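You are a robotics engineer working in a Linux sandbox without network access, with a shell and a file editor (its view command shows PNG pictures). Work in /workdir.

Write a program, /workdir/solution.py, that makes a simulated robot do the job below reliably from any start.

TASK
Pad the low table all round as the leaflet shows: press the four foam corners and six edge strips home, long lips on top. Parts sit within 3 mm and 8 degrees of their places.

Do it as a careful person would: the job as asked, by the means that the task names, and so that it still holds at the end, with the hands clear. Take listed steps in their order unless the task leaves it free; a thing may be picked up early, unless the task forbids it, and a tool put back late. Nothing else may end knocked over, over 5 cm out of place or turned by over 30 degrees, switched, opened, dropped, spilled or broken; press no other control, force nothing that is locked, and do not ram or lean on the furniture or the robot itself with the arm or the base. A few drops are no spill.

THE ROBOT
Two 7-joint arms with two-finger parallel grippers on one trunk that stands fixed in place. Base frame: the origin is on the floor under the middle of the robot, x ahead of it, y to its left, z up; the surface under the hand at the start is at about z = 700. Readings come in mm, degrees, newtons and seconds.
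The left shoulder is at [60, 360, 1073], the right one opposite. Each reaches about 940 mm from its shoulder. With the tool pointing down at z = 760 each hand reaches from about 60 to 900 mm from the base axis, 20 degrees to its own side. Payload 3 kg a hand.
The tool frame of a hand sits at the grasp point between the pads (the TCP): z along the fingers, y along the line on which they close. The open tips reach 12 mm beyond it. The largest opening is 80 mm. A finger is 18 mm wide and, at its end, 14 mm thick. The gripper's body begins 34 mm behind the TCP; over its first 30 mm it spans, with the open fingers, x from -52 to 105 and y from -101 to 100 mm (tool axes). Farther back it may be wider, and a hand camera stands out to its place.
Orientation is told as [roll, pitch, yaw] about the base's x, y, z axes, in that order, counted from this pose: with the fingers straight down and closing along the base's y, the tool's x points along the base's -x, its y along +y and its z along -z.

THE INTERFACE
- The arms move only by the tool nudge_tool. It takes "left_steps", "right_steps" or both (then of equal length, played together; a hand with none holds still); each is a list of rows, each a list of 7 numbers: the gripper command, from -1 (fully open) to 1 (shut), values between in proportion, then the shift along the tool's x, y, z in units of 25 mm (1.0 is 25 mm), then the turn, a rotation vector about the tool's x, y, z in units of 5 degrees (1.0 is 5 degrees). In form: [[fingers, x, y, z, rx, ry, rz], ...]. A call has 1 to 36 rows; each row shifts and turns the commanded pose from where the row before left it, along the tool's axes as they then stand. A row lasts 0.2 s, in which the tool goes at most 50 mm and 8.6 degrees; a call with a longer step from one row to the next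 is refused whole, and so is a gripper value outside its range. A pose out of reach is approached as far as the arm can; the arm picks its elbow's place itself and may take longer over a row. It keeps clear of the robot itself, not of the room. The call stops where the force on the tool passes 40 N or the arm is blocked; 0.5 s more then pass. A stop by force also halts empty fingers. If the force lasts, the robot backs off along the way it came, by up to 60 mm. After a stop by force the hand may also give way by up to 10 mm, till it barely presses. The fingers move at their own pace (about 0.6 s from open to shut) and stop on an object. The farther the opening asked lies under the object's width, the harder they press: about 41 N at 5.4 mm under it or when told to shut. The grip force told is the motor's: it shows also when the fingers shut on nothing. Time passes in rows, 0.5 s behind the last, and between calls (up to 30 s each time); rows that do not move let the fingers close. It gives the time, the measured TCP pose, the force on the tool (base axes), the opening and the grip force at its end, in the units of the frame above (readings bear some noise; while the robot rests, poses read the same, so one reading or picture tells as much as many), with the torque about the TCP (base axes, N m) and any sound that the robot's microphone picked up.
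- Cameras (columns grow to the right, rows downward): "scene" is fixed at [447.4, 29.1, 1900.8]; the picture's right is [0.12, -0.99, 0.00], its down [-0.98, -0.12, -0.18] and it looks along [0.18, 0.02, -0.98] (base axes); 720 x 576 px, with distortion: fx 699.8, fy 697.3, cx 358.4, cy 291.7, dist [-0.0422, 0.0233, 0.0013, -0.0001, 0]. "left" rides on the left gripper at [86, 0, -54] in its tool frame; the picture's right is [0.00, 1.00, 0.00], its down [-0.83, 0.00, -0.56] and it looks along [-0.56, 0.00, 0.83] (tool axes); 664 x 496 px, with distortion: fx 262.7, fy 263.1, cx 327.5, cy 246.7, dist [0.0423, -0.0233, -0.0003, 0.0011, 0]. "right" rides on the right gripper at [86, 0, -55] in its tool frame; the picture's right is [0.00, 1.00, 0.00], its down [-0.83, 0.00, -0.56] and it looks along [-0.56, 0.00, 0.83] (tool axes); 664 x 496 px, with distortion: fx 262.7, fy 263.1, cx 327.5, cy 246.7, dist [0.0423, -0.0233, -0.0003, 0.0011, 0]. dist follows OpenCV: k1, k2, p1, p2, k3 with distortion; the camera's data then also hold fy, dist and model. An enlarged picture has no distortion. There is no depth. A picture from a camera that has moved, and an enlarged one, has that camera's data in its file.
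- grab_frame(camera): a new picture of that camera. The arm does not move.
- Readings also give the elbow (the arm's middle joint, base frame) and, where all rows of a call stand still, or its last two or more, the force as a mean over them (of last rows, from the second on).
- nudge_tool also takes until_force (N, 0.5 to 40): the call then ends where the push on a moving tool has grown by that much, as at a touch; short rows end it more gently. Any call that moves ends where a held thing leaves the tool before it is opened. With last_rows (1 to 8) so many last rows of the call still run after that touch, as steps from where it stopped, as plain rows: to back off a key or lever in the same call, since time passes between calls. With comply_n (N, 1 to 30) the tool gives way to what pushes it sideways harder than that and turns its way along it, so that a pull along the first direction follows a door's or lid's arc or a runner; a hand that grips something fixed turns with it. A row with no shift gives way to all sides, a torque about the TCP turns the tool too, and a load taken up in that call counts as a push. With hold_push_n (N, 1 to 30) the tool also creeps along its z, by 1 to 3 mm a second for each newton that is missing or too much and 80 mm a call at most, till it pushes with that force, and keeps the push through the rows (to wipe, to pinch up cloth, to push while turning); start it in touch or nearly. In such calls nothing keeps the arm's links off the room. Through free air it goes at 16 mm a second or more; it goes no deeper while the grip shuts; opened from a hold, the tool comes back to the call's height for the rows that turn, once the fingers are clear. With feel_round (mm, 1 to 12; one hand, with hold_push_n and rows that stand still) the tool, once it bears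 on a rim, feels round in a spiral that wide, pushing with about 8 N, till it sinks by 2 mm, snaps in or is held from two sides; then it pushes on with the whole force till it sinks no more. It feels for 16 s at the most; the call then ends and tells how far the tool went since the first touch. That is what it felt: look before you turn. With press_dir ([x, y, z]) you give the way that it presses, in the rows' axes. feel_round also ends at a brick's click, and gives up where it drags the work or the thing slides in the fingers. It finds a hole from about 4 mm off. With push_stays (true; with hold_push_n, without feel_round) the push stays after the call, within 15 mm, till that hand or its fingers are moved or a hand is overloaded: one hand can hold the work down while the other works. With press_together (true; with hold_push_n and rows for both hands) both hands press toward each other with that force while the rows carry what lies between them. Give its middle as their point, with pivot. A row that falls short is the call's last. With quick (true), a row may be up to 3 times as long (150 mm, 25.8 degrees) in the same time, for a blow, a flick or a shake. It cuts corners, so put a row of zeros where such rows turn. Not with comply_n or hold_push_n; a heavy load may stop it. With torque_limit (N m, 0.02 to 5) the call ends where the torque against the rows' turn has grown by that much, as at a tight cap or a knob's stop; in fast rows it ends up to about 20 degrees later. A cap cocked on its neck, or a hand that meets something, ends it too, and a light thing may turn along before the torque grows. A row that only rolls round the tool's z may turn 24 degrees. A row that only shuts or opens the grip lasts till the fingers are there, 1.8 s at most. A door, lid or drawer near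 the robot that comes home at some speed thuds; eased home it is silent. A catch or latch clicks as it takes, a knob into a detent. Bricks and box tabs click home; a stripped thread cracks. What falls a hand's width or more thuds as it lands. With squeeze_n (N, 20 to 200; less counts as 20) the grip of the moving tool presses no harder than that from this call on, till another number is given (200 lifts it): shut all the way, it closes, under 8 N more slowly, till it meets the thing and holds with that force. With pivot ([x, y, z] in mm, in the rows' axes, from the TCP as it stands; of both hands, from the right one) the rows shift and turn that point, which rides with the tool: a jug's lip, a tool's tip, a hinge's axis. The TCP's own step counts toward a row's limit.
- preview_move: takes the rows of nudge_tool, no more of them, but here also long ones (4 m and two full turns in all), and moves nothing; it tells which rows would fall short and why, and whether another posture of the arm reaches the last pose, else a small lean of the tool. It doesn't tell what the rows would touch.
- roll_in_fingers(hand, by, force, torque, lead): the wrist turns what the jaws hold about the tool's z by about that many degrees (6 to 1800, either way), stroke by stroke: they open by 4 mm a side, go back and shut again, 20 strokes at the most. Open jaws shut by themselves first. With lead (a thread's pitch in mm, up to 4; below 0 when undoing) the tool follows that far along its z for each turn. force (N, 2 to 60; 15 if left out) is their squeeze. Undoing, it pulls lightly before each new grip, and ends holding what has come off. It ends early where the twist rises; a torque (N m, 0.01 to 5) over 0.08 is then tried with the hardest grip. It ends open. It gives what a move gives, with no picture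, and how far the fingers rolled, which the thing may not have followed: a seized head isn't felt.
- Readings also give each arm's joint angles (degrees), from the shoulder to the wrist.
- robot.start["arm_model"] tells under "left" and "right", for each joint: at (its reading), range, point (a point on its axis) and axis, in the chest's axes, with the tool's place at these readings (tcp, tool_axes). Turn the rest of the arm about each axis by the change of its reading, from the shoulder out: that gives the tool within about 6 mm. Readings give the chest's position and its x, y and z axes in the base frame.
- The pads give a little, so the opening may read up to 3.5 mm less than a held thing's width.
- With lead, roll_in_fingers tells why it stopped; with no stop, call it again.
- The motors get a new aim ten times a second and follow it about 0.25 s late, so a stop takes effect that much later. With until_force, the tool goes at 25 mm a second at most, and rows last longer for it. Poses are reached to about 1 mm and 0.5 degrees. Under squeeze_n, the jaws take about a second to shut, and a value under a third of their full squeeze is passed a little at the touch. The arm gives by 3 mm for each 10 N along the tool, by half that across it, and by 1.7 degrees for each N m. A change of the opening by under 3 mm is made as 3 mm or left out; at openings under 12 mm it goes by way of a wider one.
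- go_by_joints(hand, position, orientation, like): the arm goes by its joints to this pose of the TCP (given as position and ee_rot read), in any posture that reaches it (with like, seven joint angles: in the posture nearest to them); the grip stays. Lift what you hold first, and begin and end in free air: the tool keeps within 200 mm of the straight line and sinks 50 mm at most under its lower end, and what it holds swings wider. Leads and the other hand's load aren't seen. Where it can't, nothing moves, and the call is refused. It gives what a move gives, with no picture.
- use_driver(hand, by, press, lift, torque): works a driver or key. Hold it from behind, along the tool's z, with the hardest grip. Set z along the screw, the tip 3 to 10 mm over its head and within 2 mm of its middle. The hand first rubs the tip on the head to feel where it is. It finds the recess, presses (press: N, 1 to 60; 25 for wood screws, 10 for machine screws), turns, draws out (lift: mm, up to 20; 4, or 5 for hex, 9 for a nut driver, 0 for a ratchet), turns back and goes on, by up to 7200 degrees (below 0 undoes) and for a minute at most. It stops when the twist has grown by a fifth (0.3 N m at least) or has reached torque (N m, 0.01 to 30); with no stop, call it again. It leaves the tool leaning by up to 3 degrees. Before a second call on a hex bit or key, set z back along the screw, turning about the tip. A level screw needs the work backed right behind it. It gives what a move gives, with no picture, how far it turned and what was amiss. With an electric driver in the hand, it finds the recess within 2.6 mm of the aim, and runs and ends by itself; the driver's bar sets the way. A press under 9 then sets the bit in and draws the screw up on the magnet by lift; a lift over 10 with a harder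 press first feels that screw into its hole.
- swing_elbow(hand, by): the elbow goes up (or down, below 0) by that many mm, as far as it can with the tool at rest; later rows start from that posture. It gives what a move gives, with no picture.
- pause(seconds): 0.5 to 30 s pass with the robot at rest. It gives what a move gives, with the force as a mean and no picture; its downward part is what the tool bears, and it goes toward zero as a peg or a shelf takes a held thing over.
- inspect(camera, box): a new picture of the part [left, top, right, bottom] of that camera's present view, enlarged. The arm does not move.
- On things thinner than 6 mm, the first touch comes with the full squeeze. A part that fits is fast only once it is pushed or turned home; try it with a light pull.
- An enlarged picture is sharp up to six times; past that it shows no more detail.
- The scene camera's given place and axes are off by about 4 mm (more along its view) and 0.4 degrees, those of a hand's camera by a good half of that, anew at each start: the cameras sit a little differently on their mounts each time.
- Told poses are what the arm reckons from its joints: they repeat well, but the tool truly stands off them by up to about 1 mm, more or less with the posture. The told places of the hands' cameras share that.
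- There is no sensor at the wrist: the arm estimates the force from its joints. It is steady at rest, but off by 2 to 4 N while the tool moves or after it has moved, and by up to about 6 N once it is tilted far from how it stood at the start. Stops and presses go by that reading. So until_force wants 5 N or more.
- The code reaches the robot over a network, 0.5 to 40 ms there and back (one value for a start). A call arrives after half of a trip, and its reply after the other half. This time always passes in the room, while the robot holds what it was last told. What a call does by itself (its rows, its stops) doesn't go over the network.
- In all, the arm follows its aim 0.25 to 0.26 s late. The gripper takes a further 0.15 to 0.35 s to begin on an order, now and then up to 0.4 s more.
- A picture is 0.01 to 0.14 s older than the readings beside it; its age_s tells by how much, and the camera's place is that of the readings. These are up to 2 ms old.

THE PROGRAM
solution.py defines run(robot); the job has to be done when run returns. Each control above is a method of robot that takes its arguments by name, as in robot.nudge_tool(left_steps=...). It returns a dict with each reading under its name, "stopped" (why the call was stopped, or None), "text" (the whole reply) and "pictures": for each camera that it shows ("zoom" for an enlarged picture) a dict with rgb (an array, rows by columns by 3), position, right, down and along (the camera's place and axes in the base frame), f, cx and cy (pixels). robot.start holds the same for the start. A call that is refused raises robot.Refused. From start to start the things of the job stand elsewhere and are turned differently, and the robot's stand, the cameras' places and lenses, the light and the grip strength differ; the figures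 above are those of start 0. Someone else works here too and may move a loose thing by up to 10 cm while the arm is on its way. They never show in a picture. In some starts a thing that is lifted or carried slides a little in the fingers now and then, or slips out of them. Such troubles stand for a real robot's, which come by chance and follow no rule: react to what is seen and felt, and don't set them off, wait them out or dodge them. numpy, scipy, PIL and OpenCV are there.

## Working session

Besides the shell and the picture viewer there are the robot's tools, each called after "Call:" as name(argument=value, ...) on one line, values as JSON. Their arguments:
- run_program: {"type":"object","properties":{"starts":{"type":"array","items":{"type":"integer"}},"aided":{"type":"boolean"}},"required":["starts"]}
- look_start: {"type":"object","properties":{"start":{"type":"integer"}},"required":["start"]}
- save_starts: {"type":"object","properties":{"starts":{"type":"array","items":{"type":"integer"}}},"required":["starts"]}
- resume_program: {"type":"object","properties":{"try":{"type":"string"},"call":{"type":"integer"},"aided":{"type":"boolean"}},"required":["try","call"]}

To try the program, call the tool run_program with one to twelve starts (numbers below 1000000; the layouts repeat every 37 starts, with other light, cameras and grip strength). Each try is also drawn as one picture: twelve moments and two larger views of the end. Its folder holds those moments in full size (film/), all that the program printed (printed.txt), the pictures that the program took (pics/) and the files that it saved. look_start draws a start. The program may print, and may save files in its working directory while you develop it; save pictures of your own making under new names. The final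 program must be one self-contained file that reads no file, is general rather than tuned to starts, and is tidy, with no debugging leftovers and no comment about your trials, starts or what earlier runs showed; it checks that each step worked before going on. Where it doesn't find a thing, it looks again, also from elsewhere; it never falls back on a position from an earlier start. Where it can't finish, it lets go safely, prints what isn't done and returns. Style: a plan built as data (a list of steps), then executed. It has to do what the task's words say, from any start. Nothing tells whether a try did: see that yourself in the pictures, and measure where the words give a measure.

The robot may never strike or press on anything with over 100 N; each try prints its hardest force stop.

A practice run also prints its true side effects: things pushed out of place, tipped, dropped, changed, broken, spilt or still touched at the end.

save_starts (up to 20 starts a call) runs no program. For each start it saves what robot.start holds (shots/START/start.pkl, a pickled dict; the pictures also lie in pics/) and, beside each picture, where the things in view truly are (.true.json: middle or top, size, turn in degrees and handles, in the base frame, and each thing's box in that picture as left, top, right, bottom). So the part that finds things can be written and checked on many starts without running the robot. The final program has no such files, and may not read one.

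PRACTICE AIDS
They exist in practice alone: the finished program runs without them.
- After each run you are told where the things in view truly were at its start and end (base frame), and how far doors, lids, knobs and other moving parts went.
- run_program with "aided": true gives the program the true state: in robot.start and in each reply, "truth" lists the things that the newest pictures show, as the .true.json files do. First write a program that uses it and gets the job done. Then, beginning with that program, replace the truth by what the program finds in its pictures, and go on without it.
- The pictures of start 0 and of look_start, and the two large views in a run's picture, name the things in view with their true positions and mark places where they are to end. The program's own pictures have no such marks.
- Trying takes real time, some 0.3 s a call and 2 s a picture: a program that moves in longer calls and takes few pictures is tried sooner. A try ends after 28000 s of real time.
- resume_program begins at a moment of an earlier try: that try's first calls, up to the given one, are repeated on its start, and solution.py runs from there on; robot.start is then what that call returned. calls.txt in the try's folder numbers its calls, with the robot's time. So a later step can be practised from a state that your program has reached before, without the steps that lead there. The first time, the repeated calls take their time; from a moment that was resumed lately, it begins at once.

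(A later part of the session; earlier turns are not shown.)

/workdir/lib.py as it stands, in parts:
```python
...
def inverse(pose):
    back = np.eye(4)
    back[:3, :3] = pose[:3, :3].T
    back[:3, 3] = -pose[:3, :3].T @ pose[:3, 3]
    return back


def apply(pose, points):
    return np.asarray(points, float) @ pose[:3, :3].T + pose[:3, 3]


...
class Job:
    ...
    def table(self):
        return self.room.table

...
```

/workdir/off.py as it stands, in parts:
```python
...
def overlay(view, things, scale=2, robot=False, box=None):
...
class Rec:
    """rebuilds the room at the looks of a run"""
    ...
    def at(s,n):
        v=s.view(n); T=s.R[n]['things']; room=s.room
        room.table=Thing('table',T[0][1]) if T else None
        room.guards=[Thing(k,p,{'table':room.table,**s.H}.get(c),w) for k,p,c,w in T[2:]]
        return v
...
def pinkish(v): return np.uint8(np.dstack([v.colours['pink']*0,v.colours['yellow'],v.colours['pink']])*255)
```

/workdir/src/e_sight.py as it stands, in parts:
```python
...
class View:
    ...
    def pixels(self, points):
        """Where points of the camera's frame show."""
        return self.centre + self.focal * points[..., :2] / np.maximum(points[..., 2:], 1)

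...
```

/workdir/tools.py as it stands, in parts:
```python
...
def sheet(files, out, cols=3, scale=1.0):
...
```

```bash
cd /workdir; cat src/j_job.py
```

```text
# ---------------------------------------------------------------- the job

# Places for the left hand's camera (mirrored for the right one), with the hand's yaw and pitch.
LOOKOUTS = [((600, 350, 1220), 0, 24), ((740, 480, 1130), -80, 14), ((520, 250, 1200), -50, 40),
            ((480, 430, 1120), -30, 5)]
LIP_OVER = {"strip": 18.0, "corner": 23.0}  # how far out the long lip lies over the top, the short one not yet under it
HOLD_FORCE, FIRMEST_PUSH = 27.0, 27.0


def lookout(hand, eye, yaw, pitch):
    side = hand.arm.side
    return shift(*np.multiply(eye, (1, side, 1))) @ turn("z", yaw * side) @ turn("y", pitch) @ FINGERS_DOWN @ shift(-86, 0, 54)


class Job:
    def __init__(self, robot):
        self.body = Body(robot)
        self.hands = self.body.hands
        self.room = Room(self.body)
        self.seats = leaflet()
        self.filled = {}
        self.holder = None
        self.home = None

    @property
    def table(self):
        return self.room.table

    @property
    def loose(self):
        return self.room.carried_by(None)

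    @property
    def open_seats(self):
        return [seat for seat in self.seats if seat not in self.filled]

    # ---- getting about

    def check(self, arrived):
        if not arrived:
            raise Trouble(self.body.reading["stopped"])

    def move(self, hand, *poses, **options):
        self.check(hand.go(*poses, **options))

    def travel(self, hand, goal, may_shoo=True):
        if hand is self.holder:
            self.let_table_go()
        cruise = self.table.pose[2, 3] + 95 if self.table else BENCH + 400
        way = plan_route(hand, goal, cruise, self.room.things)
        if way is None and may_shoo:
            self.park(self.body.other(hand))
            way = plan_route(hand, goal, cruise, self.room.things)
        if way is None:
            raise Trouble(f"the {hand.name} hand has no free way")
        self.check(self.body.play({hand: way}))

    def park(self, hand):
        side = hand.arm.side
        self.travel(hand, shift(470, 520 * side, 1080) @ turn("z", -65 * side) @ FINGERS_DOWN, may_shoo=False)

    # ---- looking round

    def look_round(self, places):
        """Takes pictures from one lookout after the other until the table and all guards are found."""
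        views = []
        for place in places:
            for hand in self.hands:
                hand.asked = hand.asked if self.room.carried_by(hand) else 80
                self.travel(hand, lookout(hand, *place))
            views += [self.room.look(hand) for hand in self.hands]
            yield views

    def survey(self):
        for views in self.look_round(LOOKOUTS):
            for view in views[-2:]:
                view.learn_cast()
            if self.room.find_table(views):
                break
        else:
            raise Trouble("the table is nowhere to be seen")
        views = views + [self.align(hand) for hand in self.hands]
        mounts = {camera: (0.3,) * 6 for camera in self.room.cameras.values()}
        fit({self.table: (10, 10, 10, 4, 4, 4), **mounts}, views, self.room.things)
        self.home = self.table.pose
        self.room.find_guards(views)
        fit({**{thing: (5, 5, 5, 1.5, 1.5, 3) for thing in [self.table, *self.loose]}, **mounts}, views, self.room.things, (4, 2))
        if any(map(self.room.missing, WANTED)):
            self.search()

    def align(self, hand):
        """Shows the camera its own open fingers against the table's top."""
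        for pose in backdrop_poses(hand, self.table)[:3]:
            self.travel(hand, pose)
            view = self.room.look(hand)
            aligned = align_camera(view)
            self.park(hand)
            if aligned:
                return view
            view.camera.pose = shift()
        raise Trouble(f"the {hand.name} camera does not see its own fingers")

    def search(self):
        """Finds the table and the loose guards anew."""
        self.room.guards = [guard for guard in self.room.guards if guard.carrier]
        for views in self.look_round(LOOKOUTS):
            if self.room.find_table(views):
                self.room.find_guards(views)
                if not any(map(self.room.missing, WANTED)):
                    return

    # ---- carrying the table

    def carry_table(self, goal, padded):
        """Lifts the table between both hands and sets it down at the goal."""
        poses = bearing_poses(self.table.pose, padded)
        outward = [unit((pose - self.table.pose)[:3, 3] * (1, 1, 0)) for pose in poses]
        for hand, pose, way in zip(self.hands, poses, outward):
            hand.asked = 70
            self.travel(hand, shift(*20 * way + 70 * UP) @ pose)
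        before = self.table.pose
        if not self.room.find_table([self.room.look(hand) for hand in self.hands]) or gap(before, self.table.pose)[0] > 8:
            raise Trouble("the table is not where it was")
        for hand, pose, way in zip(self.hands, poses, outward):
            self.move(hand, shift(*20 * way) @ pose, step=8, until_force=12)
        unloaded = [hand.force for hand in self.hands]
        try:
            self.both([shift(*-21.5 * way) for way in outward], step=3)
            if min((hand.force - free) @ way for hand, free, way in zip(self.hands, unloaded, outward)) < 4:
                raise Trouble("the hands have not met the table's edges")
            self.both([shift(z=30)] * 2, step=5)
            across = goal @ inverse(self.table.pose)
            self.both([across] * 2, step=8, pivot=self.table.pose)
            self.table.pose = goal
            outward = [across[:3, :3] @ way for way in outward]
            self.both([shift(z=-46)] * 2, step=4)
        finally:
            self.both([shift(*22 * way) for way in outward], step=3)
            self.both([shift(z=130)] * 2, step=30)
        if not self.room.find_table([self.room.look(hand) for hand in self.hands]):
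            raise Trouble("the table is not where it was set down")

    def both(self, motions, step, pivot=shift()):
        """Moves both hands at once, each by its motion in the base frame."""
        count = int(np.ceil(max(gap(hand.pose, motion @ hand.pose)[0] for hand, motion in zip(self.hands, motions)) / step))
        self.check(self.body.play({
            hand: [between(pivot, motion @ pivot, (k + 1) / count) @ inverse(pivot) @ hand.pose for k in range(count)]
            for hand, motion in zip(self.hands, motions)}))

    def bring_within_reach(self):
        goal = best_work_place(self.hands, self.open_seats, self.loose, self.table)
        if max(gap(goal, self.table.pose)) > 1:
            self.carry_table(goal, padded=False)

    def put_table_back(self):
        if not self.open_seats and out_of_place(self.table.pose, self.home):
            yaw = wrap(heading(self.home[:, 0]) - heading(self.table.pose[:, 0]))
            self.carry_table(moved(self.table.pose, (self.home - self.table.pose)[:3, 3] * (1, 1, 0), yaw), padded=True)
            if out_of_place(self.table.pose, self.home):
                raise Trouble("the table is not back in its place")

    # ---- holding the table down

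    def hold_table(self, worker, seat, in_hand):
        """Has the other hand press the table down, clear of the worker's way to the seat."""
        hand, out = self.body.other(worker), OUTSIDE[seat.kind]
        work = [seat.at(self.table, *stop) @ inverse(in_hand) for stop in ((0, 0), (out, 0), (out, 80))]
        holds = Holds(hand, self.table, self.loose)
        cost = holds.rate(seat, worker, worker.arm.reach(work)[0]).max(axis=0)
        if not np.isfinite(cost.min(initial=np.inf)):
            raise Trouble("there is no room to hold the table down")
        good_enough = holds.poses[cost < cost.min() + 0.6]
        if not (hand is self.holder and any(np.less(gap(hand.pose, pose), (12, 4)).all() for pose in good_enough)):
            self.touch_table(hand, inverse(self.table.pose) @ holds.poses[cost.argmin()])
        for _ in range(3):
            if hand.force @ UP > 0.7 * HOLD_FORCE:
                return
            hand.stay(5, hold_push_n=HOLD_FORCE, press_dir=list(-hand.pose[2, :3]), push_stays=True)
        raise Trouble("the table is not held down")

    def touch_table(self, hand, spot):
        hand.asked = 0
        self.travel(hand, raised(self.table.pose @ spot, 90))
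        self.follow_table([self.room.look(hand)], 25)
        self.move(hand, raised(self.table.pose @ spot, 25), raised(self.table.pose @ spot, 6))
        self.holder = hand
        if hand.go(raised(self.table.pose @ spot, -12), step=0.7, until_force=6):
            raise Trouble("the holding hand has not met the table")

    def let_table_go(self):
        hand, self.holder = self.holder, None
        self.move(hand, raised(hand.pose, 50), step=10)

    def follow_table(self, views, within):
        before = self.table.pose
        if not self.room.find_table(views) or gap(before, self.table.pose)[0] > within:
            raise Trouble("the table is not where it was")

    # ---- taking a guard

    def choose(self, seat):
        fixed = [thing for thing in self.room.things if thing not in self.loose]
        now = {pair: rate_pick(*pair, self.room.things) for pair in itertools.product(self.hands, self.loose)}
        later = {pair: rate_pick(*pair, fixed) for pair in now}
        seats = self.open_seats
        cost, *choice = share_out(self.hands, seats, self.loose, self.table,
                                  lambda each, *pair: (now if each is seat else later)[pair])[seats.index(seat)]
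        if cost >= OUT_OF_QUESTION:
            raise Trouble(f"no {seat.kind} can be brought there")
        return choice

    def confirm(self, guard, views):
        if not self.room.refit(guard, views, (8, 8, 4, 1.5, 1.5, 6)):
            self.room.guards.remove(guard)
            raise Trouble(f"the {guard.kind} is not where it was")

    def fetch(self, seat):
        hand, guard, grip = self.choose(seat)
        hand.asked = min(80, grip.width + 14)
        self.travel(hand, raised(guard.pose @ grip.pose, 135))
        views = [self.room.look(hand)]
        self.confirm(guard, views)
        self.hold_table(hand, seat, inverse(grip.pose))
        self.travel(hand, raised(guard.pose @ grip.pose, 135))
        self.move(hand, raised(guard.pose @ grip.pose, 35))
        self.confirm(guard, views + [self.room.look(hand)])
        goal = guard.pose @ grip.pose
        self.move(hand, raised(goal, 22), goal, step=5, until_force=10)
        hand.settle(goal)
        hand.open_to(grip.width - 6.5)
        self.body.wait(1.5)
        guard.carrier, guard.pose, guard.width = hand, inverse(grip.pose), grip.width
        self.move(hand, raised(hand.pose, 20), step=5)
        self.move(hand, raised(hand.pose, 70))
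        self.feel_grip(guard)
        return guard

    def feel_grip(self, guard):
        for _ in range(3):
            if guard.carrier.read("gripper_force") > 0.55:
                return
            self.body.wait(0.5)
        self.room.guards.remove(guard)
        raise Trouble(f"the {guard.kind} is not in the fingers")

    def check_grip(self, guard, view):
        self.feel_grip(guard)
        self.room.refit(guard, [view], (3, 3, 3, 6, 6, 6), (20, 10, 5, 3, 2))

    # ---- pressing it on

    def aim(self, guard, seat, out, up):
        return seat.at(self.table, out, up) @ inverse(guard.pose)

    def line_up(self, guard, seat):
        """Brings the long lip over the table's top, correcting by a picture at each stop."""
        hand, out = guard.carrier, OUTSIDE[seat.kind]
        self.travel(hand, self.aim(guard, seat, out, 80))
        self.hold_table(hand, seat, guard.pose)
        views = []
        for stop in ((out, 25), (out, 2.5), (out - 11, 2.5), (LIP_OVER[seat.kind], 2.5)):
            views.append(self.room.look(hand))
            self.check_grip(guard, views[-1])
            self.follow_table(views, 15)
            self.move(hand, self.aim(guard, seat, *stop), step=5, until_force=10)
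            hand.settle(self.aim(guard, seat, *stop), until_force=10)
        views.append(self.room.look(hand))
        self.check_grip(guard, views[-1])
        self.follow_table(views, 15)

    def rest_on_top(self, hand, goal):
        """Lowers the long lip until it bears lightly on the table's top."""
        free, up = hand.force, self.table.pose[:3, 2]
        hand.go(goal, step=1, until_force=10)
        for _ in range(4):
            lacking = 4.0 - (hand.force - free) @ up
            if abs(lacking) < 2.2:
                break
            hand.go(shift(*-0.28 * lacking * up) @ hand.pose)
        return free

    def push_home(self, hand, goal, way, free):
        """Pushes to the goal and on until a snap is heard or the push is firm; tells whether it snapped."""
        self.body.sounds.clear()
        hand.go(shift(*((goal - hand.pose)[:3, 3] @ way - 9) * way) @ hand.pose, step=1.5, until_force=12)
        for _ in range(20):
            if self.snapped or (free - hand.force) @ way > FIRMEST_PUSH or (hand.pose - goal)[:3, 3] @ way > 6:
                break
            hand.go(shift(*1.5 * way) @ hand.pose, step=0.8)
        return self.snapped

    @property
    def snapped(self):
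        return any("snap" in sound for sound in self.body.sounds)

    def pad(self, seat):
        held = [guard for hand in self.hands for guard in self.room.carried_by(hand)]
        guard = held[0] if held else self.fetch(seat)
        hand = guard.carrier
        self.line_up(guard, seat)
        free = self.rest_on_top(hand, self.aim(guard, seat, LIP_OVER[seat.kind], 0))
        way = seat.at(self.table)[:3, 0]
        if not self.push_home(hand, self.aim(guard, seat, 0, 0), way, free):
            hand.go(shift(*-(OUTSIDE[seat.kind] - 10) * way) @ hand.pose, step=4)
            raise Trouble(f"the {seat.kind} has not snapped on")
        hand.open_to(guard.width + 12)
        guard.carrier, guard.pose = self.table, seat.pose
        self.filled[seat] = guard
        self.move(hand, raised(hand.pose, 70), step=15)
        self.room.refit(guard, [self.room.look(hand)], (2, 2, 2, 3, 3, 3))
        guard.pose = seat.pose

    # ---- ending a step that went wrong, and the job

    def recover(self):
        if self.holder:
            self.let_table_go()
        if self.table and any(map(self.room.missing, WANTED)):
            self.search()

    def withdraw(self):
        for hand in self.hands:
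            self.park(hand)


def run(robot):
    job = Job(robot)
    plan = [("find the table and the guards", job.survey, ()),
            ("bring the table within reach", job.bring_within_reach, ()),
            *((f"press on {seat.name}", job.pad, (seat,)) for seat in job.seats),
            ("put the table back", job.put_table_back, ()),
            ("take the hands away", job.withdraw, ())]
    for number, (what, step, arguments) in enumerate(plan):
        for attempt in range(4):
            try:
                if attempt:
                    job.recover()
                step(*arguments)
                break
            except Trouble as trouble:
                print(f"{what}: {trouble}")
        else:
            print("Not done:", "; ".join(what for what, *_ in plan[number:]))
            return
```

```bash
cd /workdir; cat off.py tools.py res.py x2.py t15.py; ls runs | tail -8; ls runs/023_start22
```

```text
"""offline helpers"""
import json
import glob, pickle
from lib import *
from tools import sheet, load
exec(open('dev.py').read())
class FakeRobot:
    def __init__(s, start): s.start = start
def views_of(run, start=36):
    S = pickle.load(open(f'{run}/shots.pkl', 'rb'))
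    files = [f for f in sorted(glob.glob(f'{run}/pics/*.png')) if 'zoom' not in f][3:]
    b = Body(FakeRobot(pickle.load(open(f'shots/{start}/start.pkl', 'rb'))))
    cams = {n: Camera() for n in ('left', 'right', 'scene')}
    for s, f in zip(S, files):
        b.reading = s['reading']; owner = {h.name: h for h in b.hands}.get(s['cam'])
        s['view'] = View(load(f), cams[s['cam']], b.hands, owner); s['hand'] = owner
    return S, b, cams
def overlay(view, things, scale=2, robot=False, box=None):
    im = cv2.resize(np.clip(view.rgb[:, :, ::-1] * 1.3, 0, 255).astype('u1'), None, fx=scale, fy=scale, interpolation=cv2.INTER_CUBIC)
    if robot:
        g = np.mgrid[0:view.size[1], 0:view.size[0]][::-1].reshape(2, -1).T
        m = np.isfinite(view.robot_depth(view.rays(g))).reshape(view.size[::-1]).astype('u1')
        cv2.drawContours(im, [c * scale for c in cv2.findContours(m, cv2.RETR_LIST, cv2.CHAIN_APPROX_NONE)[0]], -1, (255, 255, 0), 1)
    for t in things:
        if not t.colour: continue
        pts, across = view.outline(t, things)
        if not len(pts): continue
        px = view.pixels(apply(view.frame_of(t), pts)); off, found = view.find_edges(px, across, t.colour, 3)
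        for p, o, f in zip(px, off, found):
            cv2.circle(im, tuple(((p + .5) * scale * 16 - 8).astype(int)), 20, (0, 255, 0) if f and abs(o) < 1.2 else (0, 160, 255) if f else (0, 0, 255), -1, cv2.LINE_AA, 4)
    if box: im = im[box[1] * scale:box[3] * scale, box[0] * scale:box[2] * scale]
    return im
def show6(p): 
    t = untwist(p); return np.r_[t[:3], np.degrees(t[3:])]
def layout(s):
    T={}
    for f in glob.glob(f'shots/{s}/pics/*.true.json'):
        for t in json.load(open(f))['things']: T[(t['name'],tuple(t['centre']))]=t
    T=list(T.values()); tt=near(T,'table',[600,0])
    st=np.array([t['centre'] for t in T if 'strip' in t['name']]); x0=st[:,0].min(); yl=st[:,1].max()
    G=[Thing('strip',shift(x0+72*k,y,732)) for k in range(3) for y in (yl,yl-670)]
    G+=[Thing('corner',shift(x0-94,yl+dy,732)@turn('z',135)) for dy in (-60,34,-621,-719)]
    return Thing('table',true_table(tt)),G,Body(FakeRobot(pickle.load(open(f'shots/{s}/start.pkl','rb'))))
class Rec:
    """rebuilds the room at the looks of a run"""
    def __init__(s, run):
        s.run=run; s.R={r['n']:r for r in pickle.load(open(f'{run}/rec.pkl','rb'))}
        s.b=Body(FakeRobot(next(iter(s.R.values()))['reading'])); s.room=Room(s.b); s.H={h.name:h for h in s.b.hands}
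        s.F=dict(zip(s.R,sorted([f for f in glob.glob(f'{run}/pics/*.png') if 'zoom' not in f and not f.split('/')[-1].startswith('000')],key=lambda f:int(f.split('/')[-1].split('_')[0]))))
    def view(s,n):
        r=s.R[n]; s.b.reading=r['reading']; h=s.H[r['hand']]
        for k,(p,c) in r['cams'].items(): s.room.cameras[s.H[k]].pose,s.room.cameras[s.H[k]].cast=p,c
        v=View(load(s.F[n]),s.room.cameras[h],s.b.hands,h); v.n=n; return v
    def at(s,n):
        v=s.view(n); T=s.R[n]['things']; room=s.room
        room.table=Thing('table',T[0][1]) if T else None
        room.guards=[Thing(k,p,{'table':room.table,**s.H}.get(c),w) for k,p,c,w in T[2:]]
        return v
    def guard(s,p): return min(s.room.guards,key=lambda g:np.linalg.norm(g.place[:len(p),3]-p))
    def held(s): return [g for g in s.room.guards if isinstance(g.carrier,Hand)][0]
def pinkish(v): return np.uint8(np.dstack([v.colours['pink']*0,v.colours['yellow'],v.colours['pink']])*255)
import cv2, numpy as np
def sheet(files, out, cols=3, scale=1.0):
    ims=[cv2.imread(f) if isinstance(f,str) else f for f in files]
    ims=[cv2.resize(i,None,fx=scale,fy=scale,interpolation=cv2.INTER_AREA if scale<1 else cv2.INTER_CUBIC) for i in ims]
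    h=max(i.shape[0] for i in ims); w=max(i.shape[1] for i in ims)
    rows=(len(ims)+cols-1)//cols
    S=np.zeros((rows*h,cols*w,3),np.uint8)
    for k,i in enumerate(ims):
        S[(k//cols)*h:(k//cols)*h+i.shape[0],(k%cols)*w:(k%cols)*w+i.shape[1]]=i
    cv2.imwrite(out,S)
import json
def load(path):
    d=json.load(open(path.replace('.png','.json')))
    d={k:(np.array(v,float) if isinstance(v,list) else v) for k,v in d.items()}
    d['rgb']=cv2.imread(path)[:,:,::-1].copy(); return d
def rays(pic,uv):
    uv=np.atleast_2d(np.array(uv,float))
    K=np.array([[pic['f'],0,pic['cx']],[0,pic.get('fy',pic['f']),pic['cy']],[0,0,1.]])
    xy=cv2.undistortPoints(uv.reshape(-1,1,2),K,np.array(pic.get('dist',np.zeros(5)),float)).reshape(-1,2)
    return xy[:,:1]*pic['right']+xy[:,1:]*pic['down']+pic['along']
def onplane(pic,uv,p0,n):
    r=rays(pic,uv); t=((np.array(p0)-pic['position'])@n)/(r@n); return pic['position']+r*t[:,None]
"""usage: res.py run look script  -> solution.py that restores the job's state at that look and runs script's test(job)"""
import sys, pickle, base64, subprocess, re
run, n, script = sys.argv[1], int(sys.argv[2]), sys.argv[3]
R = {r['n']: r for r in pickle.load(open(f'runs/{run}/rec.pkl', 'rb'))}
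r = R[max(k for k in R if k <= n)]
first = next(iter(R.values()))['reading']
state = dict(r, reading=None, model=first['arm_model'], n=n)
def plain(x):
    import numpy as np
    if isinstance(x, np.ndarray): return ('A', x.tolist())
    if isinstance(x, np.generic): return x.item()
    if isinstance(x, dict): return {k: plain(v) for k, v in x.items()}
    if isinstance(x, (list, tuple)): return [plain(v) for v in x]
    return x
open('restore.py', 'w').write(f'''
def unplain(x):
    if isinstance(x, tuple): return np.array(x[1])
    if isinstance(x, dict): return {{k: unplain(v) for k, v in x.items()}}
    if isinstance(x, list): return [unplain(v) for v in x]
    return x
STATE = unplain({plain(state)!r})
def restored(robot):
    robot.start['arm_model'] = STATE['model']
    job = Job(robot); room = job.room; H = {{h.name: h for h in job.hands}}; T = STATE['things']; job.body.n = STATE['n']
    JOB.append(job)
    for k, (p, c) in STATE['cams'].items(): room.cameras[H[k]].pose, room.cameras[H[k]].cast = p, c
    room.table = Thing('table', T[0][1])
    room.guards = [Thing(k, p, {{'table': room.table, **H}}.get(c), w) for k, p, c, w in T[2:]]
    for g in room.carried_by(room.table): job.filled[min(job.seats, key=lambda s: gap(s.pose, g.pose)[0])] = g
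    job.home = STATE.get('home', room.table.pose)
    for h in job.hands:
        held = room.carried_by(h)
        h.asked = STATE['asked'][h.name] if 'asked' in STATE else held[0].width - 6.5 if held else h.opening
        if h.opening < 3 and h.force[2] > 8: job.holder = h; h.asked = 0
    return job
def run(robot):
    try: test(restored(robot))
    except Exception: log(traceback.format_exc()); raise
    finally: pickle.dump(REC, open('rec.pkl', 'wb'))
''')
subprocess.run(['./mk.sh', 'hook.py', 'restore.py', script])
def trial(job,hand,guard,grip,dz,squeeze):
    b=job.body; hand.asked=min(80,grip.width+14)
    hand.go(raised(guard.pose@grip.pose,35)); v=job.room.look(hand)
    if not job.room.refit(guard,[v],(8,8,.5,.5,.5,10),(25,12,6,3,2)): return False
    goal=raised(guard.pose@grip.pose,dz)
    hand.go(raised(goal,20),goal,step=6); hand.settle(goal); hand.open_to(grip.width-squeeze); b.wait(1.5)
    F=[float(hand.read('gripper_force'))]; p0=guard.pose
    guard.carrier,guard.pose,guard.width=hand,inverse(hand.pose)@guard.pose,grip.width
    hand.go(raised(goal,9),step=5); F.append(float(hand.read('gripper_force'))); up=raised(goal,9)
    for k in range(2):
        hand.go(shift(-35,0,10)@up@turn('z',8),up,step=40,degrees=8.4); F.append(float(hand.read('gripper_force')))
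    log('== dz',dz,'squeeze',squeeze,'open',hand.opening,F)
    job.room.refit(guard,[job.room.look(hand)],(3,3,3,6,6,6),(20,10,5,3,2))
    hand.go(raised(goal,.5),step=3); hand.open_to(grip.width+14); b.wait(.6); guard.carrier,guard.pose=None,p0
    return True
def test(job):
    hand=job.hands[0]; guard=min(job.loose,key=lambda g:np.linalg.norm(g.pose[:2,3]-hand.pose[:2,3])+99*(g.kind!='corner'))
    guard.pose[2,3]=732.2
    for dz,sq in ((0,6.5),(0,10),(0,15),(0,22),(1.5,10),(1.5,15),(3,15),(3,10),(1.5,6.5)):
        if not trial(job,hand,guard,GRIPS['corner'][4],dz,sq): break
    guard=min(job.loose,key=lambda g:np.linalg.norm(g.pose[:2,3]-(805,365))); grip=GRIPS['strip'][10]; guard.pose[2,3]=732.2
    hand.go(raised(hand.pose,60)); job.travel(hand,raised(guard.pose@grip.pose,60))
    for dz,sq in ((0,6.5),(0,10),(0,14),(1.5,10),(1.5,14),(3,14),(3,10),(1.5,6.5)):
        if not trial(job,hand,guard,grip,dz,sq): break
from off import *
ims=[]
r=Rec('runs/023_start22'); T=r.R[20]['things'][0][1]
for n in (31,37,43,53):
    v=r.at(n); r.room.table.pose=T
    ims+=[overlay(v,r.room.things,2,True,(150,0,664,360))]
sheet(ims,'pics/a.png',2,0.9)
019_start36
020_start22
020_start36
021_start36
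022_start36
023_start22
023_start36
024_start22
calls.txt
film
film.png
log.txt
pics
printed.txt
rec.pkl
solution.py
```

```bash
cd /workdir; cut -c1-230 runs/023_start22/log.txt | head -120
```

```text
#0 t=0 survey
  #4 fit table None ok 0.87 256 moved [-7.6  5.8  1.2  1.2 -3.2 -0.6] err [ 0.9  5.7 -0. ] dyaw -0.2 tilt 3.5/3 
  #10 survey [ 0.2 -0.6 -6.6  0.1 -0.  -0.4] [-2.1 -1.2 -0.  -0.2  0.1 -0.2] 10 [543.4  55.4 847.9] err [0.2 0.4 0.8] dyaw 0.3 tilt 3.2/3
#10 t=20 bring_within_reach
#10 t=20 pad one corner of the first long side
  #10 choose right [ 567.4 -354.   735.8] grip 3
  #12 fit corner None ok 0.92 92 moved [ 0.   0.2 -3.   0.3  0.  -0.3] err [-0.3 -0.1  0.8] dyaw 0.2 tilt 0.5/90 
  #14 fit table None ok 0.95 177 moved [ 1.   0.3  0.4 -0.1 -0.1  0.1] err [1.3 0.5 1.2] dyaw 0.3 tilt 3.2/3 
    #16 stopped in row 12 (left hand): the force on the tool changed by as much as was asked; the commanded pose now l []
  #17 hold_table [-9.6  1.9 27.5] [45.8 65.4 19.1]
  #20 fit corner None ok 0.88 203 moved [-0.6 -0.6  0.  -0.3  0.1 -0.1] err [-0.9 -0.7  0.8] dyaw 0.0 tilt 0.5/90 
  #30 hold_table [-9.2  1.5 27.6] [45.9 65.3 19.1]
  #31 fit corner right ok 0.66 76 moved [-2.4 -1.8  0.3  0.  -0.2 -0.4] err [-3.2 -2.6 -0.2] dyaw -0.2 tilt 3.3/88 open 62.2 1.4N
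  #31 fit table None ok 0.97 98 moved [ 1.  -2.2 -0.5  1.5  0.7  0.7] err [1.4 0.  0.8] dyaw 1.0 tilt 2.8/3 
  #37 fit corner right ok 0.71 82 moved [ 0.5  0.2 -0.3  0.2  0.  -0. ] err [-2.7 -2.1 -0.3] dyaw -0.1 tilt 2.5/90 open 62.2 1.4N
  #37 fit table None ok 0.79 139 moved [-1.1  0.8 -1.1 -1.3 -0.9 -0.6] err [ 1.4 -0.7 -0.3] dyaw 0.4 tilt 3.4/3 
  #43 fit corner right ok 0.73 72 moved [ 0.   1.   0.5  0.4 -0.8  0.2] err [-2.5 -0.6  0.3] dyaw -0.4 tilt 2.4/89 open 67.0 13.7N
  #43 fit table None ok 0.83 203 moved [-0.4  0.2 -1.9 -0.1 -0.7 -0.2] err [ 1.9 -0.6 -2.2] dyaw 0.2 tilt 4.2/3 
  #47 fit corner right ok 0.78 80 moved [ 0.7 -0.2 -0.1  0.1 -0.3  0.1] err [-1.5 -1.3  1.1] dyaw -0.4 tilt 4.2/87 open 66.9 13.4N
  #47 fit table None ok 0.77 240 moved [ 0.3 -0.1 -4.   0.3 -1.2  0.2] err [ 3.4 -0.4 -6.3] dyaw 0.5 tilt 5.4/3 
  #53 fit corner right ok 0.74 75 moved [-0.4 -0.1  0.3 -0.1  0.1  0.2] err [-2.8 -1.3  0.8] dyaw -0.2 tilt 5.6/87 open 66.9 14.3N
  #53 fit table None ok 0.81 305 moved [-0.2  0.2 -0.4 -0.1 -0.2 -0.1] err [ 3.4 -0.3 -6.7] dyaw 0.3 tilt 5.6/3 
  #56 rest_on_top dz -0.86 [0.6 0.3 1.9]
    #67  ['heard: snap']
  #67 push_home True past -1.46 F -18.78 [18.8 -4.3  1.5] hold [-9.9  2.  28.1] curve -10:5 -9:5 -7:6 -6:6 -5:6 -4:6 -3:9 -3:11 -3:14 -2:16 -1:18
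  #70 fit corner table ok 0.86 99 moved [-0.7 -0.7 -0.7  1.2 -2.6 -0.2] err [-1.1 -1.   0.2] dyaw 0.2 tilt 3.0/88 
#70 t=96 pad the other corner of the first long side
  #70 choose right [ 567.8 -255.8  732.8] grip 10
  #72 fit corner None ok 0.97 70 moved [-0.8 -0.6  0.   0.2  0.1 -0.4] err [-1.2 -1.4  0.9] dyaw -0.3 tilt 0.5/90 
  #72 hold_table [-8.8  1.3 27. ] [47.4 66.4 24.7]
  #75 fit corner None ok 0.97 165 moved [ 0.5 -0.2 -0.3  0.4  0.   0.3] err [-0.7 -1.5  0.6] dyaw 0.1 tilt 0.9/90 
  #83 hold_table [-7.9  1.2 26. ] [47.4 66.4 24.7]
  #84 fit corner right ok 0.77 82 moved [ 1.6 -2.4 -0.7  0.6 -2.1  2.1] err [ 1.2 -2.3 -1.5] dyaw 2.2 tilt 6.7/94 open 62.2 2.3N
  #84 fit table None ok 0.99 104 moved [0.5 2.  3.7 1.  3.  0.6] err [ 0.6  2.8 -2.9] dyaw 0.9 tilt 2.8/3 
  #87 fit corner right ok 0.80 81 moved [ 1.  -0.3 -0.7 -0.7  0.3 -1.2] err [ 2.6 -2.8 -1.8] dyaw 0.5 tilt 2.7/91 open 62.2 1.7N
  #87 fit table None ok 0.97 159 moved [-1.  -0.9  3.2 -1.3 -0.3 -0.8] err [-0.   0.4  0.3] dyaw 0.1 tilt 2.9/3 
  #91 fit corner right ok 0.99 102 moved [-1.3  0.8  1.6  0.1  1.6 -0.8] err [ 0.7 -1.9 -0.4] dyaw 0.2 tilt 2.2/91 open 67.2 16.3N
  #91 fit table None ok 0.97 203 moved [-0.9 -1.2  2.3 -0.8 -0.3 -0.6] err [-0.6 -1.8  2.5] dyaw -0.4 tilt 3.3/3 
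  #97 fit corner right ok 0.99 105 moved [-0.1  0.3  0.   0.   0.3 -0.1] err [ 0.7 -1.  -0.5] dyaw 0.3 tilt 3.2/92 open 67.2 16.0N
  #97 fit table None ok 0.98 237 moved [-0.1 -0.3  0.5 -0.1 -0.1 -0.1] err [-0.6 -2.3  3. ] dyaw -0.5 tilt 3.5/3 
  #100 fit corner right ok 0.98 106 moved [ 0.1 -0.1 -0.2 -0.   0.1  0.1] err [ 0.7 -1.8 -0.2] dyaw -0.3 tilt 3.5/92 open 67.2 16.5N
  #100 fit table None ok 0.96 272 moved [ 0.1  0.1 -0.2  0.1  0.   0.1] err [-0.5 -2.   2.8] dyaw -0.4 tilt 3.4/3 
  #105 rest_on_top dz -4.4 [-1.4  0.3  0.2]
    #116  ['heard: snap']
  #116 push_home True past 3.52 F -9.24 [-0.9 -9.9 -1.6] hold [-7.4  3.4 27.1] curve -8:1 -6:0 -5:1 -3:1 -2:1 -1:2 -1:4 -0:7 1:8 2:8 4:8
  #119 fit corner table ok 0.93 98 moved [ 1.7  0.6 -3.2  1.2  0.7 -0.1] err [-0.2 -0.2  1.4] dyaw 0.4 tilt 2.0/92 
#119 t=153 pad one strip of the first long side
  #119 choose right [ 660.3 -305.4  732.2] grip 13
  #121 fit strip None ok 1.00 79 moved [0.8 0.7 1.  0.2 0.1 0. ] err [0.2 0.2 1.2] dyaw -0.0 tilt 0.5/90 
  #121 hold_table [-7.   2.7 27. ] [47.6 67.6 18.5]
  #124 fit strip None ok 0.98 230 moved [-0.3  0.1 -0.2  0.5  0.7 -0.1] err [-0.2  0.3  1. ] dyaw -0.2 tilt 0.7/90 
  #134 hold_table [-7.   2.7 27.3] [47.7 67.5 18.5]
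  #135 fit strip right ok 0.97 132 moved [-0.2 -0.9 -0.4 -0.  -0.6  0.5] err [ 0.4 -0.3 -0.1] dyaw 0.1 tilt 3.5/89 open 32.3 2.0N
  #135 fit table None ok 0.96 70 moved [-0.   0.7 -0.1  0.5  0.2 -0. ] err [-1.1 -1.7  2.7] dyaw -0.4 tilt 3.1/3 
  #139 fit strip right ok 0.97 116 moved [-0.2 -0.   0.2 -0.2 -0.  -0. ] err [ 0.  -1.1  0.4] dyaw 0.4 tilt 3.4/89 open 32.3 1.3N
  #139 fit table None ok 0.94 132 moved [ 1.1  0.5 -0.9  0.4  0.   0. ] err [-0.  -0.8  1.8] dyaw -0.4 tilt 3.1/3 
  #144 fit strip right ok 0.97 116 moved [ 0.   0.1 -0.2  0.  -0.2  0. ] err [ 0.2 -0.9  0.4] dyaw 0.5 tilt 3.2/90 open 32.3 1.9N
  #144 fit table None ok 0.83 201 moved [ 0.   0.  -0.1  0.  -0.  -0.1] err [ 0.1 -0.7  1.7] dyaw -0.5 tilt 3.1/3 
  #149 fit strip right ok 0.97 130 moved [-0.6  0.3  1.8  0.2  1.5  0.1] err [-0.1 -0.6  1.8] dyaw -0.2 tilt 3.3/89 open 35.8 11.5N
  #149 fit table None ok 0.80 247 moved [-0. -0. -0. -0. -0.  0.] err [ 0.1 -0.8  1.7] dyaw -0.5 tilt 3.1/3 
  #152 fit strip right ok 0.97 131 moved [ 0.6 -0.4 -0.   0.   0.2 -0. ] err [-0.4 -0.8  1.2] dyaw -0.3 tilt 3.3/91 open 35.8 11.8N
  #152 fit table None ok 0.76 289 moved [ 0.2  0.1 -0.1  0.   0.   0. ] err [ 0.3 -0.6  1.6] dyaw -0.4 tilt 3.1/3 
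  #156 rest_on_top dz -1.88 [-0.3 -0.3  4. ]
    #167  ['heard: snap']
  #167 push_home True past 1.08 F -11.21 [  1.4 -11.3   8.3] hold [-6.4  3.  26.6] curve -10:3 -9:4 -7:3 -7:3 -6:4 -4:4 -3:5 -2:4 -1:6 0:7 1:8
  #170 fit strip table ok 1.00 89 moved [ 0.2 -0.8  0.   0.3  0.   0.1] err [-0.1 -1.2  1.7] dyaw -0.4 tilt 2.9/90 
#170 t=213 pad the other strip of the first long side
  #170 choose right [ 733.3 -304.7  731.7] grip 11
  #172 fit strip None ok 1.00 80 moved [-0.6  0.4  1.2 -0.4 -0.  -0.1] err [-0.2  0.7  1. ] dyaw 0.0 tilt 0.6/90 
  #175 fit table None ok 0.99 248 moved [-0.   2.3  1.2  0.2 -0.3 -0. ] err [0.6 1.9 2.7] dyaw -0.4 tilt 3.4/3 
    #177 stopped in row 15 (left hand): the force on the tool changed by as much as was asked; the commanded pose now l []
  #178 hold_table [-6.8  2.4 27.1] [-44.5  64.2  17.3]
  #181 fit strip None ok 0.99 221 moved [ 0.2  0.1  0.8  0.4 -0.5  0. ] err [-0.   0.9  1.8] dyaw 0.1 tilt 0.2/90 
    #187 stopped in row 1 (right hand): the held thing left the tool; the commanded pose is now the measured one []
  #191 hold_table [-6.8  2.3 27.5] [-44.5  64.2  17.3]
  #192 fit strip right ok 0.92 123 moved [-0.6 -0.9 -0.7 -0.  -1.4  0.1] err [-0.5 -0.2  1.6] dyaw 0.6 tilt 3.7/91 open 32.3 1.7N
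  #192 fit table None ok 0.93 113 moved [-0.5 -2.7 -1.4 -0.3  0.3 -0.2] err [-0.3 -1.2  1.3] dyaw -0.6 tilt 3.1/3 
  #198 fit strip right ok 0.94 112 moved [ 0.4 -0.3 -0.1 -0.1  0.3 -0. ] err [ 0.1 -1.   0.9] dyaw 0.2 tilt 3.4/90 open 32.3 1.9N
  #198 fit table None ok 0.80 188 moved [-0.3  0.8 -0.2  0.1 -0.1  0.2] err [-0.5 -0.3  1.1] dyaw 0.6 tilt 3.1/3 
  #204 fit strip right ok 0.93 112 moved [0.2 0.  0.1 0.1 1.1 0.1] err [-0.4 -0.7  0.9] dyaw 0.4 tilt 3.3/90 open 32.3 1.8N
  #204 fit table None ok 0.79 284 moved [-0.  -0.1  0.1  0.   0.  -0. ] err [-0.5 -0.4  1.3] dyaw 0.6 tilt 3.1/3 
  #210 fit strip right ok 0.96 116 moved [-0.4  0.2  0.4  0.3 -1.3 -0. ] err [-0.1  0.1  1.8] dyaw 0.4 tilt 3.0/92 open 35.4 11.0N
  #210 fit table None ok 0.78 359 moved [ 0.   0.2 -0.   0.1  0.   0. ] err [-0.5 -0.1  1.2] dyaw 0.6 tilt 3.1/3 
  #216 fit strip right ok 0.95 100 moved [-0.4  0.1  0.4 -0.1  0.1  0. ] err [-0.4  0.2  2.1] dyaw 0.6 tilt 3.1/91 open 35.4 10.5N
  #216 fit table None ok 0.77 428 moved [ 0.1  0.  -0.   0.  -0.  -0. ] err [-0.4 -0.1  1.2] dyaw 0.6 tilt 3.1/3 
  #219 rest_on_top dz -0.69 [-0.7 -0.8  1.9]
    #233  ['heard: snap']
  #233 push_home True past 1.33 F -21.53 [  3.1 -21.6   5.4] hold [-3.3  6.3 25.8] curve -10:2 -8:2 -7:2 -5:4 -4:4 -3:6 -3:9 -3:11 -2:13 -2:15 -1:16 -0:18 1:19 1:20
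  #236 fit strip table ok 0.99 115 moved [ 1.3 -0.1  1.7 -0.2 -1.3 -0.4] err [-1.  -1.1  3.3] dyaw 0.2 tilt 3.5/90 
#236 t=291 pad one corner of the second long side
  #236 choose left [568.6 305.3 733.8] grip 4
  #239 fit corner None ok 0.93 77 moved [ 0.1  0.5 -0.4 -0.5 -0.3 -0.1] err [-0.1 -0.1  1.4] dyaw -0.2 tilt 1.1/90 
  #241 fit table None ok 0.98 267 moved [ 0.7  0.8 -0.2  0.1 -0.  -0.4] err [ 0.1 -0.   1.1] dyaw 0.2 tilt 3.2/3 
    #243 stopped in row 15 (right hand): the force on the tool changed by as much as was asked; the commanded pose now  []
  #244 hold_table [-7.1 -6.3 25.4] [-44.9 -64.1  17.5]
  #247 fit corner None ok 0.92 192 moved [-0.2  0.3 -0.5 -0.5 -0.2  0.1] err [-0.4  0.3  1. ] dyaw -0.1 tilt 0.6/90 
    #257 stopped in row 16 (left hand): the held thing left the tool; the commanded pose is now the measured one ['heard: thud']
  TROUBLE in pad stopped in row 16 (left hand): the held thing left the tool; the commanded pose is now the measured one
#257 t=325 recover
#258 t=326 pad one corner of the second long side
  #261 fit table None ok 0.98 271 moved [ 0.2  0.2  0.1  0.   0.  -0. ] err [-0.1 -0.7  1.2] dyaw 0.2 tilt 3.1/3 
    #263 stopped in row 14 (right hand): the force on the tool changed by as much as was asked; the commanded pose now  []
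  #264 hold_table [-7.  -6.9 25.4] [-44.1 -64.4  17.2]
  TROUBLE in pad the corner is not in the fingers
#268 t=339 recover
    #269 stopped in row 2 (right hand): the force on the tool passed its limit at 40 N (the readings are from after the []
  TROUBLE in recover stopped in row 2 (right hand): the force on the tool passed its limit at 40 N (the readings are from after the stop); the commanded pose is now the me
#269 t=340 recover
#269 t=340 search
  #273 fit table None ok 0.95 422 moved [0.8 1.3 0.3 0.1 0.  0. ] err [1.  1.6 1.5] dyaw 0.2 tilt 3.1/3 
#273 t=346 pad one corner of the second long side
  #273 choose left [566.4 399.1 734.5] grip 5
  #275 fit corner None ok 0.96 79 moved [ 0.6 -0.6 -0.9 -0.2  0.3 -0.1] err [ 0.3 -0.9  1.6] dyaw -0.1 tilt 0.5/90 
  #277 fit table None ok 0.97 296 moved [ 1.4 -0.9 -0.7 -0.4  0.4 -0.3] err [2.  0.3 0.9] dyaw -0.1 tilt 2.8/3 
    #279 stopped in row 15 (right hand): the force on the tool changed by as much as was asked; the commanded pose now  []
  #280 hold_table [-7.2 -8.1 27.8] [ 45.6 -64.3  17.7]
  #283 fit corner None ok 0.84 160 moved [ 0.7  0.5  0.1 -0.3  0.1 -0. ] err [ 1.1 -0.4  1.6] dyaw -0.1 tilt 0.7/90 
  TROUBLE in pad the corner is not in the fingers
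```

```bash
cd /workdir; cat > t18.py <<'EOF'
from off import *
r=Rec('runs/023_start22'); T=r.R[20]['things'][0][1]
ims=[]
for n in (43,53):
    v=r.at(n); r.room.table.pose=T
    box=(150,0,520,300)
    ims+=[overlay(v,r.room.things,2,False,box), cv2.resize(pinkish(v)[box[1]:box[3],box[0]:box[2]],None,fx=2,fy=2)]
sheet(ims,'pics/a.png',2,1.0)
EOF
python3 t18.py
```

```text
(no output)
```

View /workdir/pics/a.png

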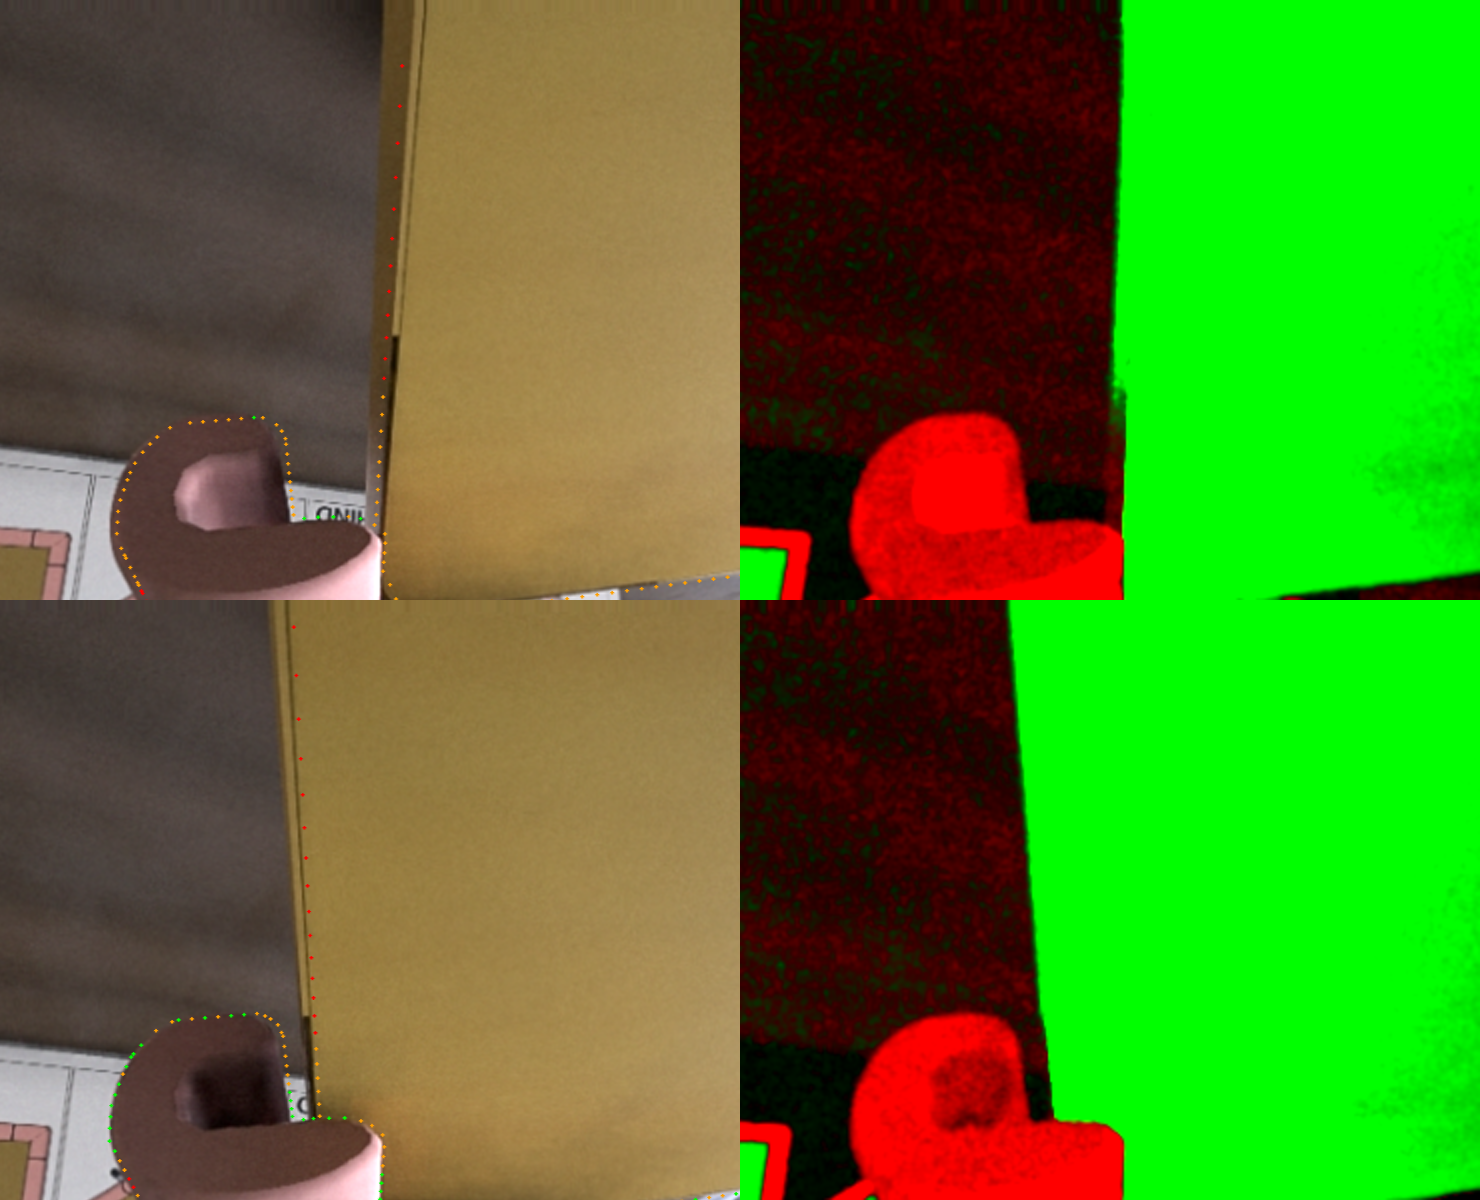

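```bash
cd /workdir; ls runs/023_start22/film; python3 -c "
import cv2,glob
from tools import sheet
f=sorted(glob.glob('runs/023_start22/film/*.png'))
print([ (x.split('/')[-1],cv2.imread(x).shape) for x in f])
sheet([f[0],f[4],f[-2],f[-1]],'pics/a.png',2,1.0)
"
```

```text
00_0s.png
01_37s.png
02_54s.png
03_75s.png
04_91s.png
05_122s.png
06_144s.png
07_179s.png
08_211s.png
09_264s.png
10_312s.png
11_384s.png
[('00_0s.png', (400, 640, 3)), ('01_37s.png', (400, 640, 3)), ('02_54s.png', (400, 640, 3)), ('03_75s.png', (400, 640, 3)), ('04_91s.png', (400, 640, 3)), ('05_122s.png', (400, 640, 3)), ('06_144s.png', (400, 640, 3)), ('07_179s.png', (400, 640, 3)), ('08_211s.png', (400, 640, 3)), ('09_264s.png', (400, 640, 3)), ('10_312s.png', (400, 640, 3)), ('11_384s.png', (400, 640, 3))]
```

View /workdir/pics/a.png

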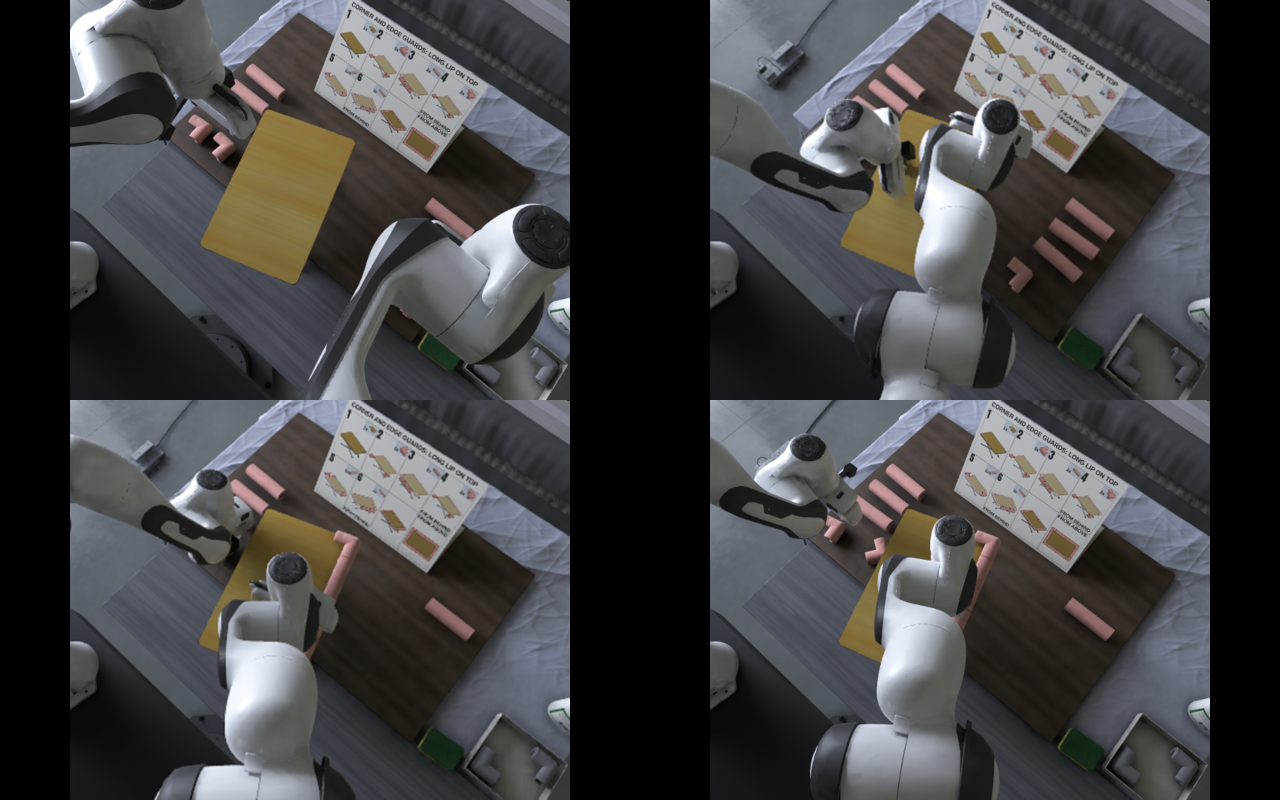

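```bash
cd /workdir; cat > t18.py <<'EOF'
from off import *
r=Rec('runs/023_start22'); T=r.R[20]['things'][0][1]
ims=[]
for n in (20,75,124,181,247,283):
    v=r.at(n); r.room.table.pose=T
    im=np.clip(255*(v.rgb[:,:,::-1]/255)**.6,0,255).astype('u1').copy()
    P=np.array(list(itertools.product((-150,150),(-85,85),(-140,0))),float)
    S=apply(inverse(v.pose)@T,P)
    for a in range(8):
        for b in range(a):
            if (P[a]!=P[b]).sum()==1:
                L=np.linspace(S[a],S[b],40); L=L[L[:,2]>20]
                for p in v.pixels(L): cv2.circle(im,tuple(p.astype(int)),1,(0,255,0),-1)
    ims.append(im)
sheet(ims,'pics/a.png',3,0.8)
EOF
python3 t18.py
```

```text
(no output)
```

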